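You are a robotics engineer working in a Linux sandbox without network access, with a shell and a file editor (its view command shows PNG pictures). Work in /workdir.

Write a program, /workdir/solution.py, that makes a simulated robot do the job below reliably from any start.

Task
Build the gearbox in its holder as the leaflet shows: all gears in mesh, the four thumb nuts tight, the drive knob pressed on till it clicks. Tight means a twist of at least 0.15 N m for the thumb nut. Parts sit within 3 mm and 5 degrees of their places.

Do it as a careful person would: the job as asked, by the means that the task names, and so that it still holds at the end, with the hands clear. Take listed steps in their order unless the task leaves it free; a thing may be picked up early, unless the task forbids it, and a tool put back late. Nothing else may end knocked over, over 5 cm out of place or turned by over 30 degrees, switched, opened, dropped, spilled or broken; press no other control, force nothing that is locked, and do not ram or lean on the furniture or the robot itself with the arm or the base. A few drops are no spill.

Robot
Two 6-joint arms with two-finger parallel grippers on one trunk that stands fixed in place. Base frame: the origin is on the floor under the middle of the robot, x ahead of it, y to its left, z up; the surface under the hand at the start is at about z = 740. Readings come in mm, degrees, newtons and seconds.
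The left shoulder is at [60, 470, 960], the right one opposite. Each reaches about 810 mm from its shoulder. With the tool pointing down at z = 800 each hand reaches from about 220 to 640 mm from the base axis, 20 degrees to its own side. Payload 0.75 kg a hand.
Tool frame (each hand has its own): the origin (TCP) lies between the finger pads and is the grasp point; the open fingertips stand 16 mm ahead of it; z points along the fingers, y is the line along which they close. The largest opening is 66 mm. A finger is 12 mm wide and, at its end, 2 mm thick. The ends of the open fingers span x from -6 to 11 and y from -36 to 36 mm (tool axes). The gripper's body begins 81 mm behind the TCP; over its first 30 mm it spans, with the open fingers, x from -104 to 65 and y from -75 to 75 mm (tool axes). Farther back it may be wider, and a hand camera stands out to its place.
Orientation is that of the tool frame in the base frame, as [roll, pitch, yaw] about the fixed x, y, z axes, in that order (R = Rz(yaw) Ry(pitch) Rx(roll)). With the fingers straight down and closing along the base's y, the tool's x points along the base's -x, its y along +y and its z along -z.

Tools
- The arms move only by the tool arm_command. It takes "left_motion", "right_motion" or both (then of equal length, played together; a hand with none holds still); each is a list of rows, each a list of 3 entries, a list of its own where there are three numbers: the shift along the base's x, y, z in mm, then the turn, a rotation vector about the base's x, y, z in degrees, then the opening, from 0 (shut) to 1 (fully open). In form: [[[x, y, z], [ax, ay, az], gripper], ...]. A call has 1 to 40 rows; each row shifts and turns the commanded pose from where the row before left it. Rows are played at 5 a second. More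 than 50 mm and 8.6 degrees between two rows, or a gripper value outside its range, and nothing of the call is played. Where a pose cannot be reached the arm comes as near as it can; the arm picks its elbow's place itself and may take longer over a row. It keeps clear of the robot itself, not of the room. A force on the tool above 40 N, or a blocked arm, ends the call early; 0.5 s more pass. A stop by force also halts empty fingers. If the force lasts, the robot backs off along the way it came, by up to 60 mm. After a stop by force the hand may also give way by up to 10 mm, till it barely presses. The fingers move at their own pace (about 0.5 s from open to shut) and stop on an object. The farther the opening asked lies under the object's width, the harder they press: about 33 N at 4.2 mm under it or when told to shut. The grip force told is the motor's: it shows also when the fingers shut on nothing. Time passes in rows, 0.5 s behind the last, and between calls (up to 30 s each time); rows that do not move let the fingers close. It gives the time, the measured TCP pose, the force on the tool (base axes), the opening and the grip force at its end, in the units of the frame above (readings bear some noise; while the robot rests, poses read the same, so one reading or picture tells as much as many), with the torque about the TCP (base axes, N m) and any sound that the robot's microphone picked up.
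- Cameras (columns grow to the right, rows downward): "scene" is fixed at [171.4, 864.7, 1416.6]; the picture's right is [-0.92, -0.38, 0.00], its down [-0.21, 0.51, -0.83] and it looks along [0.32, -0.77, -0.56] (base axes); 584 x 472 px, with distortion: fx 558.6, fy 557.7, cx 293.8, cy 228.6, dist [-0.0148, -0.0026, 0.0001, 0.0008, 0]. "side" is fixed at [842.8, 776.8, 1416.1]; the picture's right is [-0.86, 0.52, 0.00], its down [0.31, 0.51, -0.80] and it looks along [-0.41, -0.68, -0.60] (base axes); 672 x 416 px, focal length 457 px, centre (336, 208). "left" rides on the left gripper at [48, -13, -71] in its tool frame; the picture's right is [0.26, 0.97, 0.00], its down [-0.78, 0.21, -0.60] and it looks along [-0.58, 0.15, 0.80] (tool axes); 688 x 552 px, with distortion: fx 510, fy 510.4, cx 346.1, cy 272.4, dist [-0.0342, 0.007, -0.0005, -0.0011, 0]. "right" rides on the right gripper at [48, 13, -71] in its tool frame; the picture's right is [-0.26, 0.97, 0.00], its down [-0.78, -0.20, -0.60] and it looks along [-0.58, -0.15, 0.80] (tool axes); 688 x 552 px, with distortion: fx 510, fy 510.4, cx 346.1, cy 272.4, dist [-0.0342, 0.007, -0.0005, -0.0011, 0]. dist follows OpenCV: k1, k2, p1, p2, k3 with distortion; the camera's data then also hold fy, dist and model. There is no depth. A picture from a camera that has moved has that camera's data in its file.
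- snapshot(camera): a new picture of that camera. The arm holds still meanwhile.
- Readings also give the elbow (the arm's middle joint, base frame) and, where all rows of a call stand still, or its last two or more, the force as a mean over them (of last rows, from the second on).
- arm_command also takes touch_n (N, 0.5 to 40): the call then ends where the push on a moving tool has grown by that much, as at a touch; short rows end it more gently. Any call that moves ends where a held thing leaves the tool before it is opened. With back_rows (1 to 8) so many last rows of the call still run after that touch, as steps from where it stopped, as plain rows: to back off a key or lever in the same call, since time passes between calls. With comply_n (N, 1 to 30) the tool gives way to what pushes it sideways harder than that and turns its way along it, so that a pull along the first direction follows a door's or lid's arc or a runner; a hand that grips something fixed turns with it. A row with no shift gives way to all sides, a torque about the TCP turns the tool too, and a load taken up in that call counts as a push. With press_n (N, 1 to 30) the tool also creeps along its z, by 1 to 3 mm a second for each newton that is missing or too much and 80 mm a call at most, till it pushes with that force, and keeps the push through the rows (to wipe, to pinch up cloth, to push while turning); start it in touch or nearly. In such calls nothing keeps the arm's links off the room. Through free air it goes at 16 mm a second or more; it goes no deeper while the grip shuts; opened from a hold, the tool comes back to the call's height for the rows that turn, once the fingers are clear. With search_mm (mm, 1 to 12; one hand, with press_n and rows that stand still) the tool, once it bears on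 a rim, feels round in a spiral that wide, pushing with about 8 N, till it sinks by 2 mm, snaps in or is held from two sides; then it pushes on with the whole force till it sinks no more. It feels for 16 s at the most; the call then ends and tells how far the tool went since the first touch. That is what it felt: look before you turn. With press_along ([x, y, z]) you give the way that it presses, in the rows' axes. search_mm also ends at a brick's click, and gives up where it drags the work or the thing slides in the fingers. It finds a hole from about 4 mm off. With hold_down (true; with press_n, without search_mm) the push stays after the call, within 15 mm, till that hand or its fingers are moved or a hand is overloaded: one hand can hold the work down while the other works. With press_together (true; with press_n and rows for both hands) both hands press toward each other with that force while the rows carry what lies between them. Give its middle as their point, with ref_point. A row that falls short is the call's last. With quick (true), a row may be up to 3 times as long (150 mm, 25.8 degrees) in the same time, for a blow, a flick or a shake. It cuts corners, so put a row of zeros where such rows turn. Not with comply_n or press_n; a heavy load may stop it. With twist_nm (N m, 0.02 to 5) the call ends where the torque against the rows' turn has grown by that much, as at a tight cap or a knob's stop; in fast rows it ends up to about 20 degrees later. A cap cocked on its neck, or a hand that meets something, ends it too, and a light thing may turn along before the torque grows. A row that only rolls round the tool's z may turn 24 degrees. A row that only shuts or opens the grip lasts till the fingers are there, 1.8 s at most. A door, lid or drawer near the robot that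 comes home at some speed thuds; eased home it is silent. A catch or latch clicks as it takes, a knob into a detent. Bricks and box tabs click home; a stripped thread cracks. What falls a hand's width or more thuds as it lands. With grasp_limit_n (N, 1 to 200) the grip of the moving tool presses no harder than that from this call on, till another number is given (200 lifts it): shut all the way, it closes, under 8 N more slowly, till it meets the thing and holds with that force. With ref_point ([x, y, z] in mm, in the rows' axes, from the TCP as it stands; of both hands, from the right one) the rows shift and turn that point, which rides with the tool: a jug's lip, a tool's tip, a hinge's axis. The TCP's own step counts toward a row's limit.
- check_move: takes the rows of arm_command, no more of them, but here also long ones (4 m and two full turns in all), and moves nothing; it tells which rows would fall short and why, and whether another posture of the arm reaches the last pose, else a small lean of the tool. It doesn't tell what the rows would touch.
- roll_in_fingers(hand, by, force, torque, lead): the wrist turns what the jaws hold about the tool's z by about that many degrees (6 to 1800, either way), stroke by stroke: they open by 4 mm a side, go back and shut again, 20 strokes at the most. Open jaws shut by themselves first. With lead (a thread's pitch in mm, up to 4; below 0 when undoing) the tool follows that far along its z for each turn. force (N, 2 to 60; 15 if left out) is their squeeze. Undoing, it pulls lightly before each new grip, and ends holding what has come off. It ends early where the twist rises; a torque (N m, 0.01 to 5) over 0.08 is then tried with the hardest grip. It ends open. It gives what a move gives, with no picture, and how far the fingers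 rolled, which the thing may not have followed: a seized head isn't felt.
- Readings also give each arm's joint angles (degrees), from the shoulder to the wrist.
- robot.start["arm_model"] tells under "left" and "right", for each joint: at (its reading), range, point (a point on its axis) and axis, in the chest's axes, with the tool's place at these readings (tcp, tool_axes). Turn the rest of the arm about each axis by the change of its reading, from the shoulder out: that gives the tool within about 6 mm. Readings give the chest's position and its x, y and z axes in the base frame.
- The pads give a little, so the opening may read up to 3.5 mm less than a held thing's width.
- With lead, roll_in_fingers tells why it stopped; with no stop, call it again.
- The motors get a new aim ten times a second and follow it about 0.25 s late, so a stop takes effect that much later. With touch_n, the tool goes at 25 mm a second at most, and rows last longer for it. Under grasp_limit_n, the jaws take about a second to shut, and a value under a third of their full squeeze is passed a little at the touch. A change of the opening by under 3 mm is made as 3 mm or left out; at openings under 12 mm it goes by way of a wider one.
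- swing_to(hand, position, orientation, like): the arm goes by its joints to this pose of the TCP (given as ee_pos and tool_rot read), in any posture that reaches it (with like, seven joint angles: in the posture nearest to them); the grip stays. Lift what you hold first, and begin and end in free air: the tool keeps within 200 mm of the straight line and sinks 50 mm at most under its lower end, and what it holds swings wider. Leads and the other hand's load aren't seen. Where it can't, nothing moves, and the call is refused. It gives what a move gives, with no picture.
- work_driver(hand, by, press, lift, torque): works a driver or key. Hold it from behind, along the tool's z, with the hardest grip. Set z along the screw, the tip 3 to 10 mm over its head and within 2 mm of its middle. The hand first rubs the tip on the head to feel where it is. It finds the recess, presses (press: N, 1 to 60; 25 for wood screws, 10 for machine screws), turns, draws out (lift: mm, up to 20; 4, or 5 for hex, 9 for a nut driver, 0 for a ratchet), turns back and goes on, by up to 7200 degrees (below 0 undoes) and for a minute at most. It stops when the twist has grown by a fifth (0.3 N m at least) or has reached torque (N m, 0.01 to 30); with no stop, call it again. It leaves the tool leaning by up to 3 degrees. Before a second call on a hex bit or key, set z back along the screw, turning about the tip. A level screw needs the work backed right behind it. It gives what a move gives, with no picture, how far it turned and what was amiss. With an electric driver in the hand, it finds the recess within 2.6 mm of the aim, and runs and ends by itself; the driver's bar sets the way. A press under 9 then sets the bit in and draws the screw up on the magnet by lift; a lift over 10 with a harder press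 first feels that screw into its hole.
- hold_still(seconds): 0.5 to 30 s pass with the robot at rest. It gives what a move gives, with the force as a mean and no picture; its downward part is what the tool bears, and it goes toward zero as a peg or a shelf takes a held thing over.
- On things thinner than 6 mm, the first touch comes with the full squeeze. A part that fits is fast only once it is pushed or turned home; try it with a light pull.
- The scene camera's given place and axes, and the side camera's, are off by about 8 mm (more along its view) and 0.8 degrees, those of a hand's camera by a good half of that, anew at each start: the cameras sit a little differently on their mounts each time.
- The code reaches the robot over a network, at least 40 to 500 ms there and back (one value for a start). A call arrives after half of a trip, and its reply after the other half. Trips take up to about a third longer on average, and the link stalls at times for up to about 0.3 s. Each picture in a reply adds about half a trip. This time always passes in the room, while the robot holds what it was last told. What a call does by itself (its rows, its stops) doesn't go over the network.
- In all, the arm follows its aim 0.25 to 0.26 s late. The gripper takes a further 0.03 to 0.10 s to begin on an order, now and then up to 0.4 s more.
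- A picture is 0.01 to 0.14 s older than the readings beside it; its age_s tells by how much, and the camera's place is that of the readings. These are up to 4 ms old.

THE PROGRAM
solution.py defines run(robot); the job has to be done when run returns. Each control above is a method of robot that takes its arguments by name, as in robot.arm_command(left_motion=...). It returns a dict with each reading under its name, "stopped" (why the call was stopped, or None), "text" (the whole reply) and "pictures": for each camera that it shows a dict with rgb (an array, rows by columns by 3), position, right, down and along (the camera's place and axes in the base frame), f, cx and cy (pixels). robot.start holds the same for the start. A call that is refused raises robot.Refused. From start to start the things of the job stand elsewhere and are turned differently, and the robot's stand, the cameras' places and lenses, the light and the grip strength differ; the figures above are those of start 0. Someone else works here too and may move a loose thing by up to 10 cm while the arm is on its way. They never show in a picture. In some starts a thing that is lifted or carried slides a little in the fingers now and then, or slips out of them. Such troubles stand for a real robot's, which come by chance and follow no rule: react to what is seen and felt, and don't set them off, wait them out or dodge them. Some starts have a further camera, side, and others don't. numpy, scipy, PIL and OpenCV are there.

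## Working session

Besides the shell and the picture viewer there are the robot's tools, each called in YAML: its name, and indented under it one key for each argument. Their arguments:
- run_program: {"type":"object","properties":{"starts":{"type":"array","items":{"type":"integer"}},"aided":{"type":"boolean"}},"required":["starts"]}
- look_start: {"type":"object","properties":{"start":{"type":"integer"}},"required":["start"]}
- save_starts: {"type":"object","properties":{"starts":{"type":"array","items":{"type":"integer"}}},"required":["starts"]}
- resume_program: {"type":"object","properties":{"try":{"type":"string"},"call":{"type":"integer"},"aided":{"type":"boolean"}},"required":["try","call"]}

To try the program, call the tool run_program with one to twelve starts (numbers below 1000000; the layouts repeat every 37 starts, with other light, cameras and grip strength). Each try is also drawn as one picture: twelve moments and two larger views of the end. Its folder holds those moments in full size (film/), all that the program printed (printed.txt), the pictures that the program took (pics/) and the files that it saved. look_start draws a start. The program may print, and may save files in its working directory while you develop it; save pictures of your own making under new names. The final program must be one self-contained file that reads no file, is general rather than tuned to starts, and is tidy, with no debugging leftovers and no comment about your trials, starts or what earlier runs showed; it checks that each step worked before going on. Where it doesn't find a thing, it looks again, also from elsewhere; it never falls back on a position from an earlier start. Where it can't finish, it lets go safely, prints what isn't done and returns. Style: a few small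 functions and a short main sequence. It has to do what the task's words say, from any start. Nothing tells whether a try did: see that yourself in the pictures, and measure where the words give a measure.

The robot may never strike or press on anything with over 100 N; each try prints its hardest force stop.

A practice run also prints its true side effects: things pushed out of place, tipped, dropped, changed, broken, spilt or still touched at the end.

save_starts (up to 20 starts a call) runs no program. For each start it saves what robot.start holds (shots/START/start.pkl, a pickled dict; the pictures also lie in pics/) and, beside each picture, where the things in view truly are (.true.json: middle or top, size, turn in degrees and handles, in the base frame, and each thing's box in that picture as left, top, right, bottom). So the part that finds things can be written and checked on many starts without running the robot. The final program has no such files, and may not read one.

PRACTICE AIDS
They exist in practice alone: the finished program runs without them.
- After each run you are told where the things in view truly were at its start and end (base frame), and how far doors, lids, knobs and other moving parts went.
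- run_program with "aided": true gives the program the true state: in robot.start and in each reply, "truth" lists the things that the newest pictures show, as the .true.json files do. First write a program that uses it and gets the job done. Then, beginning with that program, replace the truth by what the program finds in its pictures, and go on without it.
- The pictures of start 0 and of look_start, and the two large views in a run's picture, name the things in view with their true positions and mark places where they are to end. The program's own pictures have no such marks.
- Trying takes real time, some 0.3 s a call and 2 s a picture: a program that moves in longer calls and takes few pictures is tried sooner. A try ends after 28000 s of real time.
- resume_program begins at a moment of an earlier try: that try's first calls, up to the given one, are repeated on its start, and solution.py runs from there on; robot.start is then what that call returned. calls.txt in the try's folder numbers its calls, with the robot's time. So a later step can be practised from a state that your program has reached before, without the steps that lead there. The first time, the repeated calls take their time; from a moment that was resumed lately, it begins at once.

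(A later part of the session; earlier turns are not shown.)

```bash
cd /workdir; sed -n 311,372p runs/024_start17/log.txt | cut -c1-200; cat dev/v8.py dev/j1.py
```

```text
== planet gear 3: call 275 t 562 cpu 88 real 911
   move [-0.18 -0.13  0.1  -0.04 -0.05 -0.02] [ 1. -1.  1.  0. -1. -0.] [-0.25  1.15  0.55] F -1.7
  [pic 76 call 277 t 566]
  see middle carrier [-0.21  0.05 -0.36  0.04 -0.1   0.22] share 0.89 seen 1.00
  grip left merit -5.3 lean 8 swing -18 [507.99 325.55 739.84]
   move [ 0.03  0.14  0.01 -0.45  0.02  0.43] [ 1.  1. -1. -1. -1.  1.] [-0.23  0.96 -1.07] F 1.6
   move [-0.2  -0.05  0.01 -0.28 -0.01  0.17] [ 0.  1.  0. -0. -1.  0.] [0.48 0.81 0.36] F 2.3
   line [-0.1  -0.99] [-0.18  0.06 -0.03] h 6.6 F 2.3
  at pick [-0.49  0.97 -0.27 -0.23 -0.23  0.03] F 1.1
   move [ 0.2   0.07  0.06 -0.1   0.33  0.28] [-0. -1. -1.  0.  1. -0.] [-1.7   0.62 -0.78] F -4.7
  [pic 77 call 283 t 577]
  in hand [-0.44 -0.03 -0.92  0.12  0.15 -3.37] share 0.91 0 width 6.7
   move [-0.21  0.11 -0.44 -0.06  0.52  0.16] [ 0.  1.  1. -1. -1.  1.] [0.89 0.09 0.96] F 2.5
  [pic 78 call 286 t 583]
  in hand [-0.11 -0.1  -5.28 -0.08  1.64 -1.23] share 0.86 14 width 6.7
  casing [-0.4   0.55  0.54  0.05 -0.02  0.33] share 0.72 201
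  core [-0.13 -0.02 -0.03  0.01 -0.   -0.07] [  -0.29   -0.05   -8.63   -0.     -0.01 -135.8 ] share 0.74 86
   line [ 3.65 -1.29] [-2.04 -0.43  0.94] h 6.6 F 2.5
   line [-1.04 -0.63] [-0.52 -0.33 -0.26] h 6.6 F -0.6
   line [0.21 0.89] [-0.68 -0.55  0.01] h 6.9 F -0.6
   line [-0.03 -1.7 ] [-0.67 -0.48  0.48] h 7.3 F -1.5
   line [-0.29 -0.08] [-0.61 -0.45  0.69] h 7.2 F 0.0
   sink 6.2 [ 0.15 -1.05 19.6   0.57 -0.27 -0.7 ] F 1.1 
   sink 3.5 [ 0.24  0.13 15.84  0.98 -0.3  -0.68] F 1.5 
   line [ 1.81 -0.23] [-1.13 -1.1   0.68] h 5.2 F 1.5
   line [1.04 1.49] [-1.  -1.   0.3] h 5.5 F -1.2
   line [-1.37 -0.83] [-0.71 -0.61 -0.04] h 5.9 F -2.4
   line [0.31 0.76] [-0.91 -0.91  0.24] h 6.1 F -0.9
   line [-0.26 -1.57] [-0.91 -0.78  0.69] h 6.1 F -2.2
   line [-0.2   0.22] [-0.88 -0.86  0.2 ] h 6.3 F -0.9
   sink 5.3 [-0.59 -1.65 14.33  0.72 -0.23 -0.21] F 3.7 
   sink 4.5 [-0.27 -2.14 13.77  0.63 -0.24 -0.18] F 4.5 
   spiral 1.6 [-0.29 -0.74 12.4   1.06 -0.3   0.08] F 1.7
   sink 4.5 [-0.4  -0.92 12.2   1.06 -0.28  0.13] F 5.1 
   spiral 2.2 [-0.31 -0.47 10.9   1.32 -0.32  0.09] F 4.4
   sink 3.8 [-0.37 -1.32 10.88  1.13 -0.3   0.26] F 9.1 
   spiral 2.8 [ 0.46 -2.76 10.72  0.99 -0.27  0.24] F 6.8
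  stuck at 11.3
   move [ 0.2   0.    0.15 -0.15  0.12  0.3 ] [-0. -1. -1.  0.  1. -0.] [-0.64  1.11 -0.69] F -5.3
  [pic 79 call 306 t 627]
  in hand [-0.22 -0.04 -1.97  4.92 -1.95 -0.59] share 0.82 7 width 6.7
  casing [-0.4   0.88  0.56  0.09 -0.06 -0.05] share 0.74 188
  core [-0.21 -0.25 -0.14  0.01 -0.01  1.05] [  -0.31    0.27   -8.74   -0.01   -0.02 -134.75] share 0.90 125
   move [-0.19 -0.21  0.08  0.12  0.01 -0.18] [ 0.  1. -1. -1.  1. -1.] [1.   1.12 1.24] F -0.7
   line [-0.6  -1.25] [ 0.13 -0.   -0.06] h 5.6 F -0.7
   line [0.03 0.15] [ 0.05 -0.17 -0.7 ] h 5.8 F -1.1
   sink 4.8 [-0.39 -1.84 23.13 -0.52  0.18  0.74] F 2.6 
   sink 4.5 [-0.46 -1.17 18.93 -0.26  0.13  0.74] F 1.3 
   sink 2.8 [-0.3   0.03 14.99  0.16  0.09  0.78] F 1.8 
   line [1.38 0.29] [-0.28 -0.56 -0.78] h 4.4 F 1.8
   line [-0.4   0.17] [-0.07 -0.25 -0.84] h 4.3 F 0.9
   line [-0.38  0.11] [-0.07 -0.27 -1.14] h 4.5 F -1.1
   sink 3.5 [-0.03 -0.98 11.51  0.09  0.07  1.15] F 2.6 
   sink 4.4 [-0.   -0.48 10.73  0.3   0.07  1.13] F 5.4 
   spiral 1.6 [-0.47 -0.51  9.32  0.35  0.05  0.22] F 6.3
   sink 2.5 [-0.53 -0.53  9.32  0.36  0.06  0.31] F 7.5 
   spiral 2.2 [-0.41 -0.87  8.79  0.44  0.    0.23] F 7.4
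   spiral 2.8 [-1.06 -0.44  7.94  0.6   0.11  0.18] F 6.2
   sink 4.5 [-4.41  2.86  2.12  0.62  0.28 -0.22] F 13.3 g
   move [ 0.09  0.12 -0.12 -0.14 -0.03  0.19] [-1. -1.  1.  1.  1. -1.] [ 0.62 -0.29 -0.43] F -1.3
  [pic 80 call 324 t 668]
  see middle carrier [ 4.24  2.18 -0.73  0.59 -0.73  0.72] share 0.31 seen 0.98
from tools import *
from cell import *
import sys
sel=list(eval(sys.argv[2])); c,V,D=load(sys.argv[1],sel)
ims=[];lab=[]; pad=int(sys.argv[3]) if len(sys.argv)>3 else 70
for i in sel:
    v=V[i]; F=[(shape_of(s),T) for s,T in v.log.get('fits',[])]
    if len(sys.argv)>4: F=F[:int(sys.argv[4])]
    ims.append(draw(v,F,3,pad=pad,others=[v.fingers]) if F else show(v)); lab.append(f"{i} {v.tag} c{v.log['call']}")
n=len(ims); cols=1 if n==1 else 2 if n<=4 else 3 if n<=9 else 4
montage(ims,'a',cols,(1400//cols,1120//cols) if n>1 else (900,720),lab)
import sys,pickle,numpy as np
np.set_printoptions(suppress=True,precision=1,linewidth=200)
L=pickle.load(open(f'/workdir/runs/{sys.argv[1]}/log.pkl','rb'))
for c,k,kw,r in L['trace']:
    if int(sys.argv[2])<=c<=int(sys.argv[3]):
        h=kw.get('hand') or ('left' if 'left_motion' in kw else 'right')
        print(c,k[:5],h[0],len(kw.get(h+'_motion',[])),r['time'],np.array(r[h+'_joint angles'])[[0,1,3,4,5,6]],r[h+'_ee_pos'],r[h+'_contact_force'],r[h+'_moment'],r[h+'_width'],r[h+'_grip_force'],r['stopped'] or '')
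```

```bash
cd /workdir/dev; python3 v8.py 024_start3 "[97,98,99,100,101,102]" 130; cp ../pics/a.png ../pics/b.png; python3 v8.py 024_start17 "[77,78,79,80,81,82]" 90; sed -n 372,400p ../runs/024_start17/log.txt | cut -c1-160
```

```text
  see middle carrier [ 4.24  2.18 -0.73  0.59 -0.73  0.72] share 0.31 seen 0.98
  see middle carrier [ 3.03  6.15  4.15  0.53 -0.33  0.08] share 0.35 seen 0.98
   move [-0.11 -0.19  0.19  0.24 -0.05 -0.23] [-1.  1. -1. -0.  1. -1.] [-0.53 -0.23  0.66] F -1.9
  [pic 81 call 326 t 672]
  see middle carrier [ 0.26  6.89 -1.81  1.11  0.22 -0.33] share 0.46 seen 1.00
  see middle carrier [ 0.26  6.89 -1.81  1.11  0.22 -0.33] share 0.46 seen 1.00
   move [-0.15 -0.12  0.3   0.02 -0.2  -0.24] [ 1. -1.  1.  0. -1.  1.] [-0.96  0.95 -0.41] F -0.4
  [pic 82 call 328 t 677]
   move [ 0.13  0.05  0.09  0.15  0.08 -0.02] [-1. -1. -1. -0.  1. -1.] [ 0.33 -1.4  -0.82] F -4.7
  [pic 83 call 330 t 680]
   move [ 0.19  0.04 -0.02 -0.18  0.25  0.16] [ 1. -1.  1.  0. -1.  1.] [-1.25 -0.38 -0.21] F 0.3
  [pic 84 call 332 t 685]
   move [ 0.13 -0.16  0.25 -0.07 -0.13  0.  ] [ 1. -1.  1. -1.  1. -1.] [-0.54 -0.37 -0.69] F 0.7
  [pic 85 call 335 t 691]
   move [-0.11  0.05 -0.27 -0.11  0.31 -0.28] [-1.  1. -1.  0. -1.  0.] [-0.26  1.24  1.07] F -3.7
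  [pic 86 call 337 t 694]
   move [ 0.26 -0.13 -0.1  -0.22  0.36  0.47] [-1.  0. -0.  0.  0. -0.] [-1.27 -1.59  1.49] F 4.2
  [pic 87 call 339 t 697]
   move [-0.05  0.17 -0.28  0.05  0.18 -0.27] [-1. -1.  1. -0.  1.  0.] [0.48 0.05 0.8 ] F 1.2
  [pic 88 call 341 t 700]
   move [ 0.07 -0.24  0.42 -0.09 -0.25  0.04] [-1.  1. -1.  0. -1. -0.] [-0.78 -0.22 -0.38] F -4.1
  [pic 89 call 343 t 703]
   move [ 0.15 -0.01  0.2   0.08 -0.19  0.16] [-1. -1.  1. -0.  1. -0.] [ 0.23 -0.96 -0.98] F 1.5
  [pic 90 call 345 t 706]
   move [ 0.05 -0.21  0.58  0.   -0.23 -0.3 ] [-1.  1. -1.  0. -1.  0.] [-1.09 -0.36 -1.4 ] F -3.8
  [pic 91 call 347 t 709]
   move [-0.    0.27 -0.43 -0.08  0.47 -0.09] [-1. -1.  1. -0.  1. -0.] [0.08 0.27 0.42] F 0.9
  [pic 92 call 349 t 712]
   move [ 0.05  0.01 -0.14  0.08 -0.04  0.08] [-1. -1.  1. -0.  0. -0.] [-0.43 -0.51  0.65] F 1.3
```

View /workdir/pics/b.png

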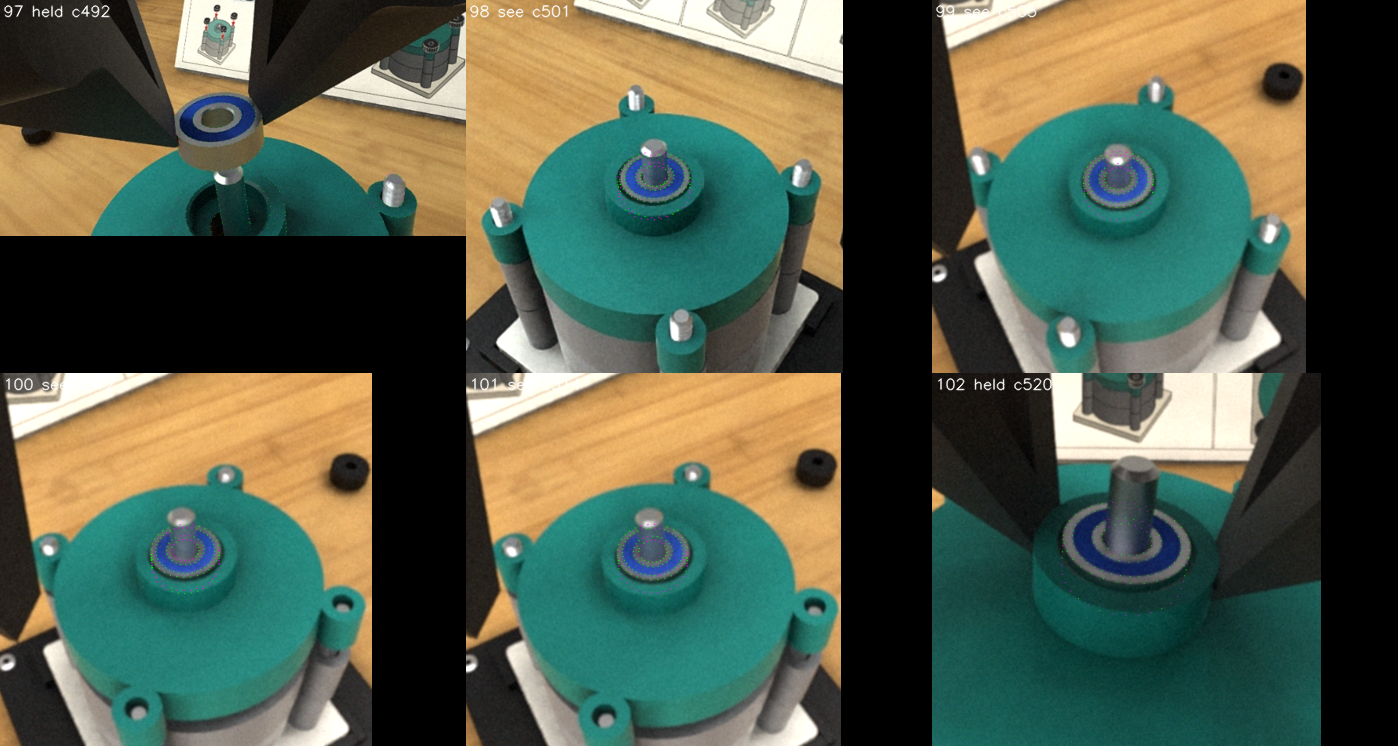

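View /workdir/pics/a.png

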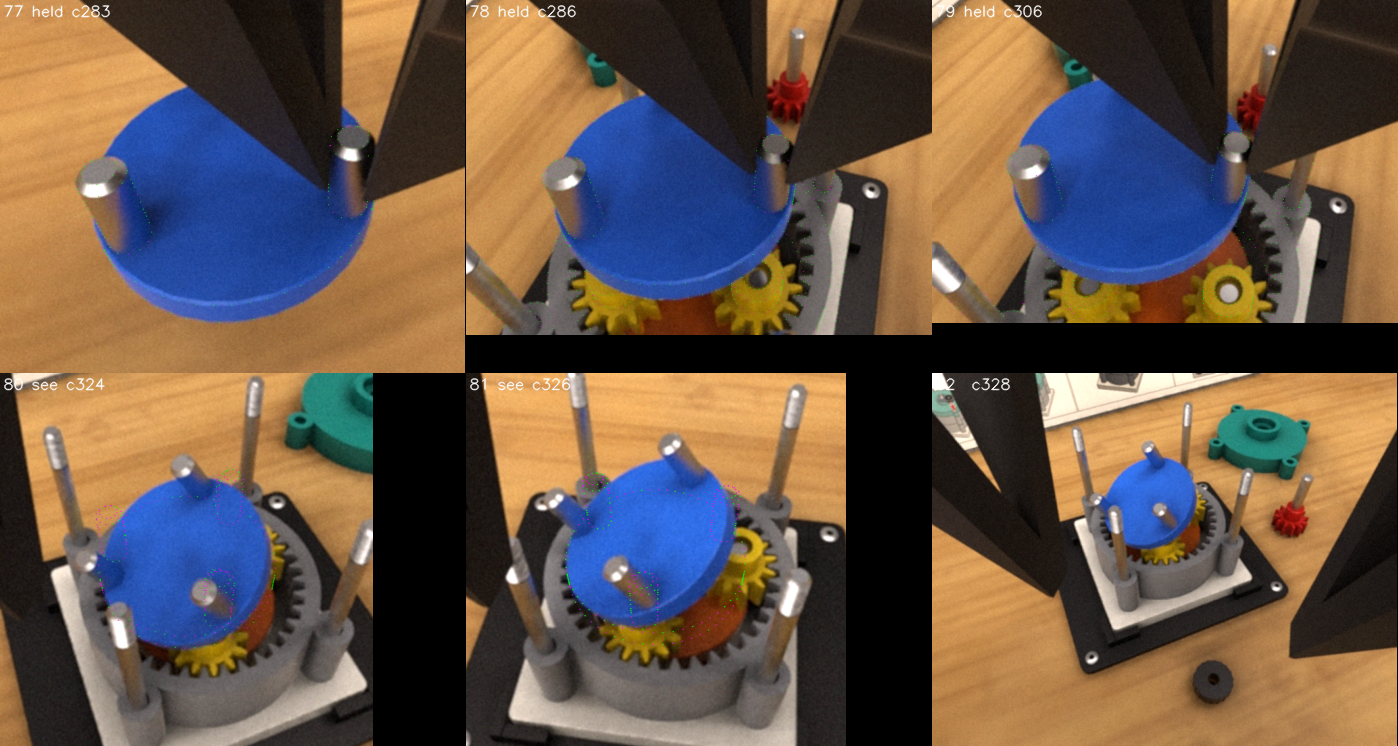

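```bash
cd /workdir; for s in 0 1 8 9 10 11 13 16 31; do echo "--- $s"; grep -n -E '^(== (not|setb|surv|down|drive)|Not done|[a-z ]+: |missing|Trying)|stuck|heard|!!' runs/024_start$s/log.txt | cut -c1-170; done
```

```text
--- 0
87:== survey: call 91 t 146 cpu 43 real 342
480:  stuck at 12.0
510:  stuck at 11.2
538:  stuck at 11.7
544:sun gear: it lies badly in the fingers
545:== setback 1: call 453 t 795 cpu 94 real 1699
948:== down: call 992 t 1857 cpu 134 real 4639
1154:  !! 1230 ['heard: snap'] ['heard', 'pictures']
1156:== drive knob 1: call 1232 t 2199 cpu 146 real 5752
--- 1
87:== survey: call 91 t 141 cpu 34 real 371
486:  stuck at 11.7
516:  stuck at 9.3
845:== down: call 851 t 1514 cpu 107 real 3762
1001:  !! 1045 ['stopped in row 2 (left hand): the held thing left the tool; the commanded pose is now the measured one'] ['pictures']
1006:  !! 1053 ['stopped in row 2 (left hand): the held thing left the tool; the commanded pose is now the measured one'] ['pictures']
1089:  !! 1137 ['heard: snap'] ['heard', 'pictures']
1091:== drive knob 1: call 1139 t 1879 cpu 120 real 5068
--- 8
87:== survey: call 91 t 177 cpu 43 real 434
382:planet gear: it is not in the fingers
383:== setback 1: call 326 t 667 cpu 85 real 1317
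838:== down: call 851 t 1777 cpu 124 real 3983
1091:  !! 1143 ['heard: snap'] ['heard', 'pictures']
1093:== drive knob 1: call 1145 t 2271 cpu 138 real 5645
--- 9
87:== survey: call 91 t 138 cpu 33 real 282
131:  !! 126 ['stopped in row 5 (left hand): the held thing left the tool; the commanded pose is now the measured one'] ['pictures']
132:ring gear: the left arm stopped in row 5 (left hand): the held thing left the tool; the commanded pose is now the measured one
133:== setback 1: call 126 t 215 cpu 39 real 399
134:Trying again: it is not in the fingers
577:thumb nut: it is not in the fingers
578:== setback 2: call 479 t 780 cpu 91 real 1602
861:== down: call 951 t 1666 cpu 116 real 4424
1075:  !! 1209 ['heard: snap'] ['heard', 'pictures']
1077:== drive knob 1: call 1211 t 2048 cpu 128 real 5590
--- 10
87:== survey: call 91 t 169 cpu 38 real 396
422:== not seated
423:== setback 1: call 363 t 722 cpu 85 real 1481
458:== not seated
459:== setback 2: call 391 t 788 cpu 90 real 1667
934:== down: call 944 t 1941 cpu 131 real 4384
1173:  !! 1216 ['heard: snap'] ['heard', 'pictures']
1175:== drive knob 1: call 1218 t 2377 cpu 145 real 5831
--- 11
87:== survey: call 91 t 166 cpu 34 real 401
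781:== down: call 783 t 1598 cpu 122 real 3733
1002:  !! 1032 ['heard: snap'] ['heard', 'pictures']
1004:== drive knob 1: call 1034 t 1994 cpu 135 real 5087
--- 13
87:== survey: call 91 t 143 cpu 30 real 358
261:== not seated
262:== setback 1: call 232 t 400 cpu 62 real 786
629:  stuck at 16.3
635:ball bearing: it lies badly in the fingers
636:== setback 2: call 536 t 906 cpu 109 real 1871
666:  stuck at 19.7
672:ball bearing: it lies badly in the fingers
673:== setback 3: call 563 t 954 cpu 111 real 1975
708:  stuck at 20.3
721:  stuck at 20.7
739:  stuck at 21.1
987:== down: call 913 t 1632 cpu 134 real 3936
1204:  stuck at 8.8
1218:  stuck at 9.1
1232:  stuck at 8.6
1248:  stuck at 8.6
1261:  stuck at 8.6
1263:drive knob: it does not go in
1264:== setback 4: call 1176 t 2023 cpu 148 real 5148
1293:  stuck at 9.2
1307:  stuck at 9.0
1321:  stuck at 8.9
1343:  !! 1236 ['heard: snap'] ['heard', 'pictures']
1345:== drive knob 1: call 1238 t 2138 cpu 150 real 5509
--- 16
87:== survey: call 91 t 147 cpu 36 real 386
106:output carrier: it is not where it was
107:== setback 1: call 110 t 213 cpu 51 real 479
269:== not seated
270:== setback 2: call 239 t 432 cpu 77 real 830
303:planet gear: it lies badly in the fingers
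304:== setback 3: call 267 t 481 cpu 87 real 928
578:  stuck at 11.2
945:== down: call 949 t 1742 cpu 150 real 4142
1179:  !! 1213 ['heard: snap'] ['heard', 'pictures']
1181:== drive knob 1: call 1215 t 2115 cpu 164 real 5407
--- 31
87:== survey: call 91 t 171 cpu 41 real 410
855:== down: call 864 t 1804 cpu 128 real 4167
962:  !! 1006 ['stopped in row 2 (left hand): the held thing left the tool; the commanded pose is now the measured one'] ['pictures']
1092:  !! 1141 ['heard: snap'] ['heard', 'pictures']
1094:== drive knob 1: call 1143 t 2254 cpu 141 real 5802
```

```bash
cd /workdir; echo "start 0 sun"; sed -n 448,545p runs/024_start0/log.txt | grep -v '   move\|   line' | cut -c1-140; echo "start 10"; sed -n 400,462p runs/024_start10/log.txt | grep -v '   move\|   line' | cut -c1-140
```

```text
start 0 sun
  grip right merit -8.1 lean 35 swing -16 [544.71 -72.13 739.95]
  at pick [-0.17 -0.69 -0.3   0.22 -0.08 -0.07] F 2.9
  [pic 83 call 385 t 664]
  in hand [-0.3   0.23 -0.53  0.5   0.43 -0.07] share 0.73 7 width 6.7
  [pic 84 call 388 t 668]
  in hand [-0.04 -0.   -0.02 -0.14 -0.02  0.3 ] share 0.80 7 width 6.7
  casing [ 0.76  0.17  0.64  0.04 -0.02 -0.13] share 0.78 108
  core [-0.12  0.1  -0.37 -0.03 -0.03  0.11] [  1.22   0.36  18.23  -0.04  -0.01 -53.72] share 0.85 61
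   sink 11.1 [ 1.66  0.5  26.08  0.17 -0.2  -0.31] F 2.9 
   sink 6.0 [ 2.65  1.   24.68  0.29 -0.39 -0.29] F 2.7 
   spiral 1.6 [-0.27  0.7  19.36 -0.26  0.37 -0.01] F 1.9
   sink 2.5 [-0.34  0.59 16.16 -0.3   0.39  0.08] F 0.7 
   sink 5.2 [ 1.15 -0.13 11.97 -0.36  0.45 -0.75] F 0.9 
   sink 3.9 [ 1.28 -0.14 11.88 -0.43  0.43 -0.72] F 2.7 
   spiral 1.6 [ 2.17  0.82 11.48 -0.61  0.09 -0.11] F 3.4
   spiral 2.2 [ 1.67 -0.71 11.88 -1.05  0.3   0.21] F 2.3
   spiral 2.8 [ 1.92 -1.11 11.37 -1.12  0.32  0.35] F 4.4
  stuck at 12.0
  [pic 85 call 407 t 708]
  in hand [ 0.32 -0.09  0.16 -0.88 -3.37  2.2 ] share 0.73 7 width 6.7
  casing [ 0.45  0.63  0.88  0.02 -0.02  0.04] share 0.69 111
  core [ 0.22  0.01 -0.6  -0.03 -0.   -3.24] [  1.35   0.18  18.    -0.03   0.01 -56.97] share 0.83 65
   sink 21.3 [ 1.09 -0.31 17.87 -0.7  -0.25 -1.5 ] F -0.2 
   sink 12.3 [ 3.54  2.   24.08 -0.04 -0.65 -1.83] F 2.4 
   sink 4.5 [ 3.02  1.64 16.67 -0.47 -0.26 -1.67] F 1.5 
   sink 4.5 [ 2.96  0.97 17.28 -0.52 -0.25 -1.81] F 3.2 
   spiral 1.6 [ 1.87  0.5  25.07 -1.37 -0.54  0.05] F 3.5
   spiral 2.2 [ 1.35 -0.38 24.88 -1.8  -0.46  0.28] F 2.5
   spiral 2.8 [ 0.52 -2.11 13.87 -2.08  0.06  0.14] F 1.1
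   sink 4.5 [ 2.69 -1.57 10.81 -2.13 -0.57  0.6 ] F 8.7 
   sink 2.7 [ 3.83 -0.86 10.35 -2.32 -1.28  0.91] F 10.4 
  stuck at 11.2
  [pic 86 call 431 t 753]
  in hand [-0.75  0.06  0.5   0.76  7.72  1.66] share 0.73 7 width 6.4
  casing [ 0.1  -0.1  -0.03  0.01 -0.01 -0.16] share 0.29 163
  core [-0.11 -0.01 -0.11 -0.   -0.01  0.08] [  1.29   0.27  18.49  -0.01  -0.01 -56.88] share 0.42 95
   sink 5.6 [ 0.52 -0.56 22.13  0.   -0.59 -0.15] F 1.8 
   sink 4.5 [-0.02 -1.4  16.01 -0.41 -0.05 -0.22] F 0.9 
   sink 12.8 [ 5.04  2.61 20.49 -0.13 -0.59 -1.03] F 5.1 
   sink 4.5 [ 7.57  3.47 20.22 -0.02 -1.1  -0.88] F 5.4 
   spiral 1.6 [ 0.86 -1.12 14.77 -2.26  0.37  0.12] F 2.7
   sink 4.5 [ 0.33 -1.45 12.46 -2.35  0.5   0.17] F 3.7 
   sink 4.4 [ 1.6  -1.06 11.98 -2.37  0.44  0.11] F 4.8 
   spiral 2.2 [ 2.24 -0.56 12.07 -2.52  0.47  0.22] F 3.3
   spiral 2.8 [ 4.12 -0.12 11.71 -2.52 -0.    0.19] F 8.9
  stuck at 11.7
  [pic 87 call 453 t 795]
  in hand [ 0.33  0.03  0.47  0.2  -1.66 -0.15] share 0.79 7 width 6.4
  casing [ 0.56  0.76  0.67  0.02 -0.01  0.12] share 0.62 132
  core [-0.12 -0.04 -0.48  0.    0.   -3.53] [  1.26   0.26  18.12   0.01   0.   -60.5 ] share 0.97 58
sun gear: it lies badly in the fingers
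== setback 1: call 453 t 795 cpu 94 real 1699
start 10
  [pic 76 call 347 t 678]
  in hand [-0.1  -0.02  0.13  0.23  0.08  0.01] share 0.85 0 width 13.7
  casing [-0.82 -0.15  0.95  0.04  0.06  0.02] share 0.61 388
  core [ 0.19 -0.36 -0.24  0.02 -0.    0.02] [  -1.1     0.49   18.36    0.01   -0.02 -128.84] share 0.58 98
   sink 6.8 [-1.53 -1.04 21.18 -0.07  0.45  0.04] F 1.4 
   sink 4.5 [-2.   -0.78 18.89  0.07  0.48  0.09] F 3.3 
   sink 3.4 [-1.98 -0.77 18.59  0.08  0.42  0.09] F 3.8 
   spiral 1.6 [-0.82  0.28 17.78  0.22 -0.01  0.28] F 5.4
   spiral 2.2 [-1.57  0.14 17.08  0.2  -0.03  0.03] F 5.1
   sink 4.5 [-4.09 -2.51 14.58 -0.4   0.84  0.17] F 10.2 g
   sink 4.5 [-4.05 -2.96 14.28 -0.61  1.08  0.17] F 11.8 g
   spiral 1.6 [-1.29 -0.19 13.44 -0.35  0.11  0.33] F 6.6
   spiral 2.2 [ 0.58 -0.23 11.62 -0.23 -0.48  0.32] F 3.5
   sink 4.5 [-1.9  -0.12 11.27 -0.4   0.55 -0.15] F 13.3 g
   spiral 2.8 [-2.02 -0.26 11.57 -0.38  0.58  0.25] F 7.0
  [pic 77 call 363 t 722]
  see planet gear [-4.03 -5.88  0.55  0.08  0.02  1.02] share 0.42 seen 0.98
  see planet gear [ 2.59 -0.3  13.72  1.08 -0.71 -9.95] share 0.68 seen 1.00
== not seated
== setback 1: call 363 t 722 cpu 85 real 1481
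  [pic 78 call 365 t 726]
  see planet gear [-0.59 -0.31 -0.38  0.09 -0.    0.18] share 0.65 seen 1.00
  grip left merit -11.3 lean 8 swing -10 [507.8  102.51 814.94]
  at pick [ 0.19  0.64  1.06  0.04 -0.16 -0.02] F 0.5
  [pic 79 call 371 t 737]
  in hand [ 1.73 -0.23 -1.76 -3.69  5.67  0.63] share 0.77 7 width 13.7
  [pic 80 call 374 t 742]
  in hand [-0.03 -0.02 -0.03  0.1   0.1   0.03] share 0.83 7 width 13.7
  casing [ 0.65  0.42  1.16  0.04  0.02 -0.12] share 0.64 380
  core [-0.06  0.45 -0.44  0.   -0.02 -2.85] [  -0.71    0.25   18.16   -0.02   -0.01 -131.69] share 0.67 140
   sink 6.1 [-1.34  0.26 21.61  0.32  0.32 -0.17] F 2.7 
   sink 4.5 [-2.    0.7  19.13  0.39  0.4  -0.22] F 2.5 
   sink 3.6 [-1.86  0.48 17.92  0.35  0.31 -0.21] F 4.6 
   sink 2.5 [-2.    0.54 17.81  0.34  0.3  -0.2 ] F 4.0 
   spiral 1.6 [-1.31  0.32 17.27  0.1   0.1   0.15] F 4.8
   spiral 2.2 [-1.29 -0.95 16.35 -0.17 -0.08  0.21] F 5.9
   sink 4.5 [-3.04  1.11 14.6   0.05  0.45 -0.26] F 11.4 g
   spiral 1.6 [-0.13  0.34 12.22 -0.32 -0.3  -0.03] F 2.3
   sink 4.5 [-2.17  1.76 10.91  0.13  0.54 -0.26] F 11.9 g
   spiral 2.2 [-0.64  0.62 11.05 -0.06 -0.03  0.25] F 2.6
   spiral 2.8 [-0.56  1.31 10.72 -0.2  -0.19  0.3 ] F 3.1
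  [pic 81 call 391 t 788]
  see planet gear [-6.69  1.56 -0.05  0.17  0.04  9.93] share 0.37 seen 0.97
  see planet gear [ 1.32  1.71 14.    1.22 -1.03  8.29] share 0.63 seen 1.00
== not seated
== setback 2: call 391 t 788 cpu 90 real 1667
  [pic 82 call 393 t 792]
  see planet gear [-0.22 -0.28 -0.46  0.1  -0.06  0.65] share 0.59 seen 1.00
```

```bash
cd /workdir; echo "start 13"; sed -n '245,262p;596,760p' runs/024_start13/log.txt | grep -v '   move\|   line' | cut -c1-140
```

```text
start 13
   sink 5.7 [ 1.66 -1.26 19.95 -0.47 -0.14  0.25] F 0.5 
   sink 4.5 [ 2.06 -1.33 16.84 -0.45 -0.15  0.28] F 3.6 
   sink 2.5 [ 1.35 -0.59 14.06 -0.22  0.04  0.31] F 2.2 
   sink 4.5 [ 0.65 -1.36 11.74 -0.26 -0.17  0.11] F 4.8 g
   sink 4.5 [ 1.58 -2.28 11.71 -0.58 -0.38  0.17] F 9.9 g
   spiral 1.6 [ 1.16 -1.42 11.14 -0.34 -0.14  0.12] F 7.1
   spiral 2.2 [ 1.5  -0.93 11.15 -0.27  0.11  0.71] F 4.8
   spiral 2.8 [ 1.25 -1.33 11.16 -0.23  0.07  0.13] F 5.2
  [pic 59 call 232 t 400]
  see planet gear [ 5.93 -3.71 -0.47  0.18 -0.18  9.17] share 0.38 seen 0.93
  see planet gear [ 1.81 -0.36 10.5  -2.15  0.32 10.62] share 0.72 seen 1.00
== not seated
== setback 1: call 232 t 400 cpu 62 real 786
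   sink 2.5 [-0.41 -0.34 -0.42 -0.03  0.18  0.04] F 3.7 g
  [pic 100 call 511 t 856]
  see ball bearing [-0.36  0.66 -0.12 -0.01 -0.01 -3.3 ] share 0.87 seen 1.00
  grip left merit -6.1 lean 8 swing -2 [320.16   0.04 739.88]
  at pick [-0.61  0.2  -0.44  0.09 -0.25 -0.05] F 2.3
  [pic 101 call 517 t 865]
  in hand [ 0.46 -0.06 -0.17  0.19  0.1  -0.02] share 0.98 0 width 20.7
  [pic 102 call 520 t 869]
  in hand [-0.04 -0.02  0.04  0.12  0.09 -0.04] share 0.98 0 width 20.7
  casing [ 0.06 -0.9   0.4   0.01 -0.   -0.19] share 0.85 165
  core [-0.78 -0.96 -0.17  0.05 -0.04  0.  ] [-5.42  1.11 47.23  0.05 -0.03 12.22] share 0.45 44
   sink 5.5 [ 0.85 -0.95 22.92 -0.5  -0.06  0.16] F 2.7 
   sink 4.5 [ 0.65 -0.53 20.83 -0.31 -0.09  0.14] F 2.6 
   sink 4.1 [ 0.56 -0.57 20.75 -0.26 -0.1   0.14] F 4.0 
   spiral 1.6 [-0.35 -1.85 19.93 -0.43 -0.08  0.14] F 5.1
   spiral 2.2 [-0.38 -1.82 18.96 -0.29 -0.06  0.06] F 5.8
   sink 2.5 [-0.77 -1.66 18.77 -0.25  0.09  0.12] F 4.0 
   spiral 2.8 [ 0.35 -1.2  17.76 -0.04 -0.11 -0.05] F 6.3
   sink 2.5 [ 0.34 -1.48 17.68  0.11 -0.16 -0.05] F 3.3 
   sink 4.5 [-0.37 -0.28 17.64 -0.39 -0.03 -0.07] F 4.9 g
   spiral 1.6 [-0.5  -0.82 16.65 -0.4  -0.06  0.01] F 6.4
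   sink 4.5 [ 0.01 -0.88 16.55 -0.38 -0.11  0.02] F 7.7 g
   spiral 2.2 [-0.13 -1.18 16.36 -0.32 -0.16 -0.08] F 9.2
   spiral 2.8 [ 0.11 -1.16 15.85 -0.3  -0.23 -0.23] F 12.1
  stuck at 16.3
  [pic 103 call 536 t 906]
  in hand [ -1.32  -0.04   0.68   0.17 -30.74  -0.1 ] share 0.77 8 width 20.7
  casing [ 0.59 -0.24  0.05  0.   -0.   -0.17] share 0.15 168
  core [ 0.19  0.09  0.1  -0.    0.01  0.  ] [-4.69  2.34 47.5  -0.    0.01 12.22] share 0.28 47
ball bearing: it lies badly in the fingers
== setback 2: call 536 t 906 cpu 109 real 1871
   sink 4.5 [0.4  2.29 4.71 0.54 0.11 0.13] F 2.0 g
   sink 4.5 [ 0.48  0.14 -0.61 -0.01 -0.07 -0.  ] F 4.5 g
  [pic 104 call 543 t 919]
  see ball bearing [-0.44  0.17 -0.09  0.01 -0.01 -1.86] share 0.92 seen 1.00
  grip left merit -6.1 lean 8 swing -3 [320.88 165.29 739.91]
  at pick [-0.33 -0.95  0.33  0.13  0.06  0.11] F 2.5
  [pic 105 call 550 t 928]
  in hand [ 0.43 -0.22 -0.14 -0.15  0.07 -0.  ] share 0.98 0 width 20.5
  [pic 106 call 553 t 933]
  in hand [-0.07  0.13  0.06  0.06  0.23  0.06] share 0.98 0 width 20.5
  casing [ 0.54 -0.32  0.59  0.01  0.    0.13] share 0.92 150
  core [-0.37 -0.64 -0.07  0.03 -0.01 -0.  ] [-5.08  1.5  47.33  0.03 -0.01 12.22] share 0.32 36
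   sink 8.7 [-0.6  -0.34 20.85  0.06  0.2   1.7 ] F 1.8 
   sink 4.2 [-0.79 -0.85 20.64 -0.06  0.21  1.69] F 4.5 
   spiral 1.6 [-0.64 -0.25 20.36  0.25  0.   -0.11] F 5.0
   spiral 2.2 [-0.4  -1.73 19.84 -0.05 -0.04  0.03] F 4.2
   spiral 2.8 [-0.32 -1.65 19.14  0.02 -0.04 -0.1 ] F 4.0
  stuck at 19.7
  [pic 107 call 563 t 954]
  in hand [ -0.36  -0.06   0.26   0.38 -16.15  -0.09] share 0.90 0 width 20.5
  casing [ 0.92 -0.57  0.63  0.01  0.01 -0.06] share 0.95 148
  core [-0.77 -1.5  -0.11  0.07 -0.04 -0.  ] [-5.29  0.58 47.29  0.08 -0.03 12.22] share 0.50 36
ball bearing: it lies badly in the fingers
== setback 3: call 563 t 954 cpu 111 real 1975
   sink 4.5 [-0.18 -1.59  8.99 -0.31 -0.03 -0.16] F 2.0 g
   sink 4.5 [-0.27 -1.32  5.   -0.21 -0.06 -0.18] F 2.1 g
   sink 4.5 [-0.25 -1.3   0.99 -0.22 -0.06 -0.17] F 2.4 g
   sink 2.5 [-0.18 -1.14 -0.4  -0.2  -0.   -0.19] F 5.0 g
  [pic 108 call 572 t 968]
  see ball bearing [-0.5   0.32 -0.07 -0.   -0.01 -0.96] share 0.84 seen 1.00
  grip left merit -6.1 lean 8 swing -1 [380.83  88.96 739.93]
  at pick [-0.94 -0.56 -0.29  0.11 -0.22 -0.17] F 1.9
  [pic 109 call 578 t 976]
  in hand [ 0.82 -0.14  0.03 -0.75  0.26  0.15] share 0.97 0 width 20.5
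  [pic 110 call 581 t 980]
  in hand [ 0.   -0.   -0.03  0.11 -0.03  0.03] share 0.98 0 width 20.5
  casing [ 0.73 -0.36  0.45  0.01  0.01  0.  ] share 0.85 164
  core [-0.44 -0.94 -0.07  0.05 -0.02  0.  ] [-5.09  1.2  47.33  0.05 -0.02 12.22] share 0.31 48
   sink 6.6 [-0.3  -1.9  22.68 -0.43  0.06 -1.42] F 3.2 
   sink 4.5 [-0.33 -1.69 20.68 -0.34  0.06 -1.43] F 2.3 
   sink 4.0 [-0.32 -1.9  20.69 -0.33  0.06 -1.42] F 5.4 
   spiral 1.6 [-0.71 -1.15 20.62 -0.06  0.23 -0.01] F 6.9
   spiral 2.2 [-0.46 -1.74 20.31 -0.18  0.18 -0.11] F 6.9
   spiral 2.8 [-0.11 -0.32 19.85  0.25  0.27 -0.06] F 5.1
  stuck at 20.3
  [pic 111 call 595 t 1006]
  in hand [-0.23 -0.    0.42  0.21 -5.49 -0.05] share 0.95 0 width 20.2
  casing [ 0.69 -0.4   0.37 -0.    0.   -0.01] share 0.93 143
  core [-0.71 -1.18 -0.12  0.05 -0.03  0.  ] [-5.3   0.9  47.28  0.06 -0.03 12.22] share 0.57 28
   sink 4.3 [ 0.37 -1.29 21.94 -0.29  0.    0.01] F 2.7 
   sink 4.5 [ 0.46 -0.84 20.96 -0.17  0.    0.02] F 4.3 
   spiral 1.6 [-0.57 -1.58 20.75 -0.27  0.09  0.13] F 8.0
   spiral 2.2 [-0.23 -0.51 20.3   0.21 -0.06  0.27] F 6.7
   spiral 2.8 [-0.17 -0.7  20.31  0.29 -0.15  0.01] F 6.5
  stuck at 20.7
  [pic 112 call 603 t 1024]
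  in hand [-0.1   0.04  0.26  0.16 -4.06 -0.14] share 0.95 0 width 20.2
  casing [ 0.6  -0.81  0.32  0.    0.   -0.09] share 0.93 132
  core [-0.48 -0.66 -0.1   0.03 -0.02  0.  ] [-5.63  0.16 47.3   0.03 -0.02 12.22] share 0.35 23
   sink 2.7 [-0.21 -0.47 22.19 -0.94 -0.26 -2.09] F 2.8 
   sink 4.5 [-0.31 -0.51 20.99 -0.93 -0.26 -2.09] F 5.4 
   sink 4.3 [-0.27 -0.31 21.01 -0.8  -0.26 -2.09] F 4.7 
   spiral 1.6 [-0.25 -1.7  20.8  -0.92 -0.32  0.01] F 9.2
   spiral 2.2 [ 0.01  0.16 20.66 -0.29 -0.45 -0.11] F 5.1
   spiral 2.8 [-0.43 -0.04 20.75 -0.35 -0.54 -0.21] F 3.4
  stuck at 21.1
  [pic 113 call 616 t 1048]
  in hand [-0.06 -0.03  0.23 -0.05 -2.89 -0.12] share 0.95 0 width 20.5
  casing [ 0.33 -0.72  0.36  0.   -0.01  0.19] share 0.94 123
  core [-0.55 -0.73 -0.13  0.03 -0.03 -0.  ] [-5.68  0.07 47.27  0.03 -0.02 12.22] share 0.32 17
   sink 9.6 [-0.2  -0.22 20.92 -0.34 -0.06  3.14] F 1.5 
   sink 4.2 [-0.22 -0.61 20.7  -0.42 -0.07  3.14] F 7.2 
   spiral 1.6 [-0.22 -2.12 19.66 -0.79  0.16  0.1 ] F 10.4
   sink 3.0 [-0.26 -2.77 19.98 -0.62  0.16  0.1 ] F 8.3 
   spiral 2.2 [-0.21 -1.13 17.7   0.09  0.24  0.05] F 10.4
   sink 4.5 [-0.8  -0.61 16.06 -0.16  0.23  0.02] F 3.0 g
   sink 4.5 [-0.87 -1.39 15.22 -0.48  0.28  0.04] F 13.6 g
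   spiral 1.6 [-0.78 -1.66 14.83 -0.35  0.24 -0.08] F 14.2
   spiral 2.2 [ 0.21  0.13 14.71  0.26  0.32 -0.03] F 6.4
   spiral 2.8 [ 0.1  -1.58 13.49  0.03  0.35  0.03] F 12.1
```

```bash
cd /workdir; grep -n -E 'pic (9[2-9]|11[4-9]|12.|13.|14.|15.)|core|casing|==' runs/024_start13/log.txt | sed -n '/sun gear 1/,$p' | grep -v 'tight' | cut -c1-150 | awk 'NR<=22 || /core|knob/' | head -70; cd dev; python3 v8.py 024_start13 "[94,96,102,106,110,114]" 110; cp ../pics/a.png ../pics/b.png; python3 v8.py 024_start10 "[76,77,80,81,83,84]" 70
```

```text
541:== sun gear 1: call 460 t 770 cpu 103 real 1598
543:  [pic 94 call 462 t 774]
551:  [pic 95 call 468 t 783]
554:  [pic 96 call 471 t 787]
556:  casing [-0. -0. -0.  0.  0.  0.] share 0.00 0
557:  core [-0. -0. -0.  0.  0.  0.] [-4.63  2.   47.4  -0.    0.   12.22] share 0.00 0
576:  [pic 97 call 490 t 815]
578:  casing [ 0.28 -0.57  0.34  0.15  0.   -0.14] share 0.87 764
579:  core [-0.18  0.25 -0.   -0.01  0.   -0.  ] [-4.86  2.21 47.4  -0.01  0.   12.22] share 0.57 46
580:== cover 1: call 490 t 815 cpu 105 real 1678
583:  [pic 98 call 494 t 825]
591:  [pic 99 call 500 t 833]
612:  casing [ 0.06 -0.9   0.4   0.01 -0.   -0.19] share 0.85 165
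613:  core [-0.78 -0.96 -0.17  0.05 -0.04  0.  ] [-5.42  1.11 47.23  0.05 -0.03 12.22] share 0.45 44
633:  casing [ 0.59 -0.24  0.05  0.   -0.   -0.17] share 0.15 168
634:  core [ 0.19  0.09  0.1  -0.    0.01  0.  ] [-4.69  2.34 47.5  -0.    0.01 12.22] share 0.28 47
636:== setback 2: call 536 t 906 cpu 109 real 1871
655:  casing [ 0.54 -0.32  0.59  0.01  0.    0.13] share 0.92 150
656:  core [-0.37 -0.64 -0.07  0.03 -0.01 -0.  ] [-5.08  1.5  47.33  0.03 -0.01 12.22] share 0.32 36
670:  casing [ 0.92 -0.57  0.63  0.01  0.01 -0.06] share 0.95 148
671:  core [-0.77 -1.5  -0.11  0.07 -0.04 -0.  ] [-5.29  0.58 47.29  0.08 -0.03 12.22] share 0.50 36
673:== setback 3: call 563 t 954 cpu 111 real 1975
694:  core [-0.44 -0.94 -0.07  0.05 -0.02  0.  ] [-5.09  1.2  47.33  0.05 -0.02 12.22] share 0.31 48
713:  core [-0.71 -1.18 -0.12  0.05 -0.03  0.  ] [-5.3   0.9  47.28  0.06 -0.03 12.22] share 0.57 28
726:  core [-0.48 -0.66 -0.1   0.03 -0.02  0.  ] [-5.63  0.16 47.3   0.03 -0.02 12.22] share 0.35 23
744:  core [-0.55 -0.73 -0.13  0.03 -0.03 -0.  ] [-5.68  0.07 47.27  0.03 -0.02 12.22] share 0.32 17
766:  core [ 0.75  0.57  0.   -0.    0.   -0.  ] [-4.69  1.62 47.4  -0.    0.   12.22] share 0.64 36
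783:  core [-0. -0. -0.  0.  0.  0.] [-4.69  1.62 47.4  -0.   -0.   12.22] share 0.00 0
794:  core [ 0.96  1.12 -0.   -0.    0.    0.01] [-3.99  2.92 47.4  -0.    0.   12.23] share 0.59 36
834:  core [-0.  0. -0.  0.  0.  0.] [-3.99  2.92 47.4  -0.   -0.   12.23] share 0.00 0
846:  core [-0.26 -0.22 -0.    0.   -0.   -0.  ] [-4.2   2.65 47.4   0.   -0.   12.22] share 0.44 36
885:  core [-0.  0. -0.  0.  0.  0.] [-3.99  2.92 47.4  -0.   -0.   12.23] share 0.00 0
900:  core [ 1.93 -1.06  0.01  0.01  0.01 -0.  ] [-1.88  2.29 47.41  0.    0.01 12.22] share 0.37 35
939:  core [-0. -0. -0.  0.  0.  0.] [-3.99  2.92 47.4  -0.    0.   12.23] share 0.00 0
949:  core [-0.93  1.01 -0.   -0.01 -0.01  0.01] [-5.12  3.71 47.4  -0.01 -0.01 12.24] share 0.36 42
1195:  core [ 0. -0. -0.  0.  0.  0.] [-3.99  2.92 47.4  -0.    0.   12.23] share 0.00 0
1209:  core [ 0. -0. -0.  0.  0.  0.] [-3.99  2.92 47.4  -0.    0.   12.23] share 0.00 0
1223:  core [-0. -0. -0.  0.  0.  0.] [-3.99  2.92 47.4  -0.    0.   12.23] share 0.00 0
1237:  core [-0. -0. -0.  0.  0.  0.] [-3.99  2.92 47.4  -0.    0.   12.23] share 0.00 0
1253:  core [-0. -0. -0.  0.  0.  0.] [-3.99  2.92 47.4  -0.    0.   12.23] share 0.00 0
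1283:  core [-0. -0. -0.  0.  0.  0.] [-3.99  2.92 47.4  -0.   -0.   12.23] share 0.00 0
1298:  core [-0. -0. -0.  0.  0.  0.] [-3.99  2.92 47.4  -0.    0.   12.23] share 0.00 0
1312:  core [-0. -0. -0.  0.  0.  0.] [-3.99  2.92 47.4   0.   -0.   12.23] share 0.00 0
1326:  core [ 0. -0. -0.  0.  0.  0.] [-3.99  2.92 47.4  -0.    0.   12.23] share 0.00 0
1345:== drive knob 1: call 1238 t 2138 cpu 150 real 5509
1348:== end 4 setbacks; drive knob 1
```

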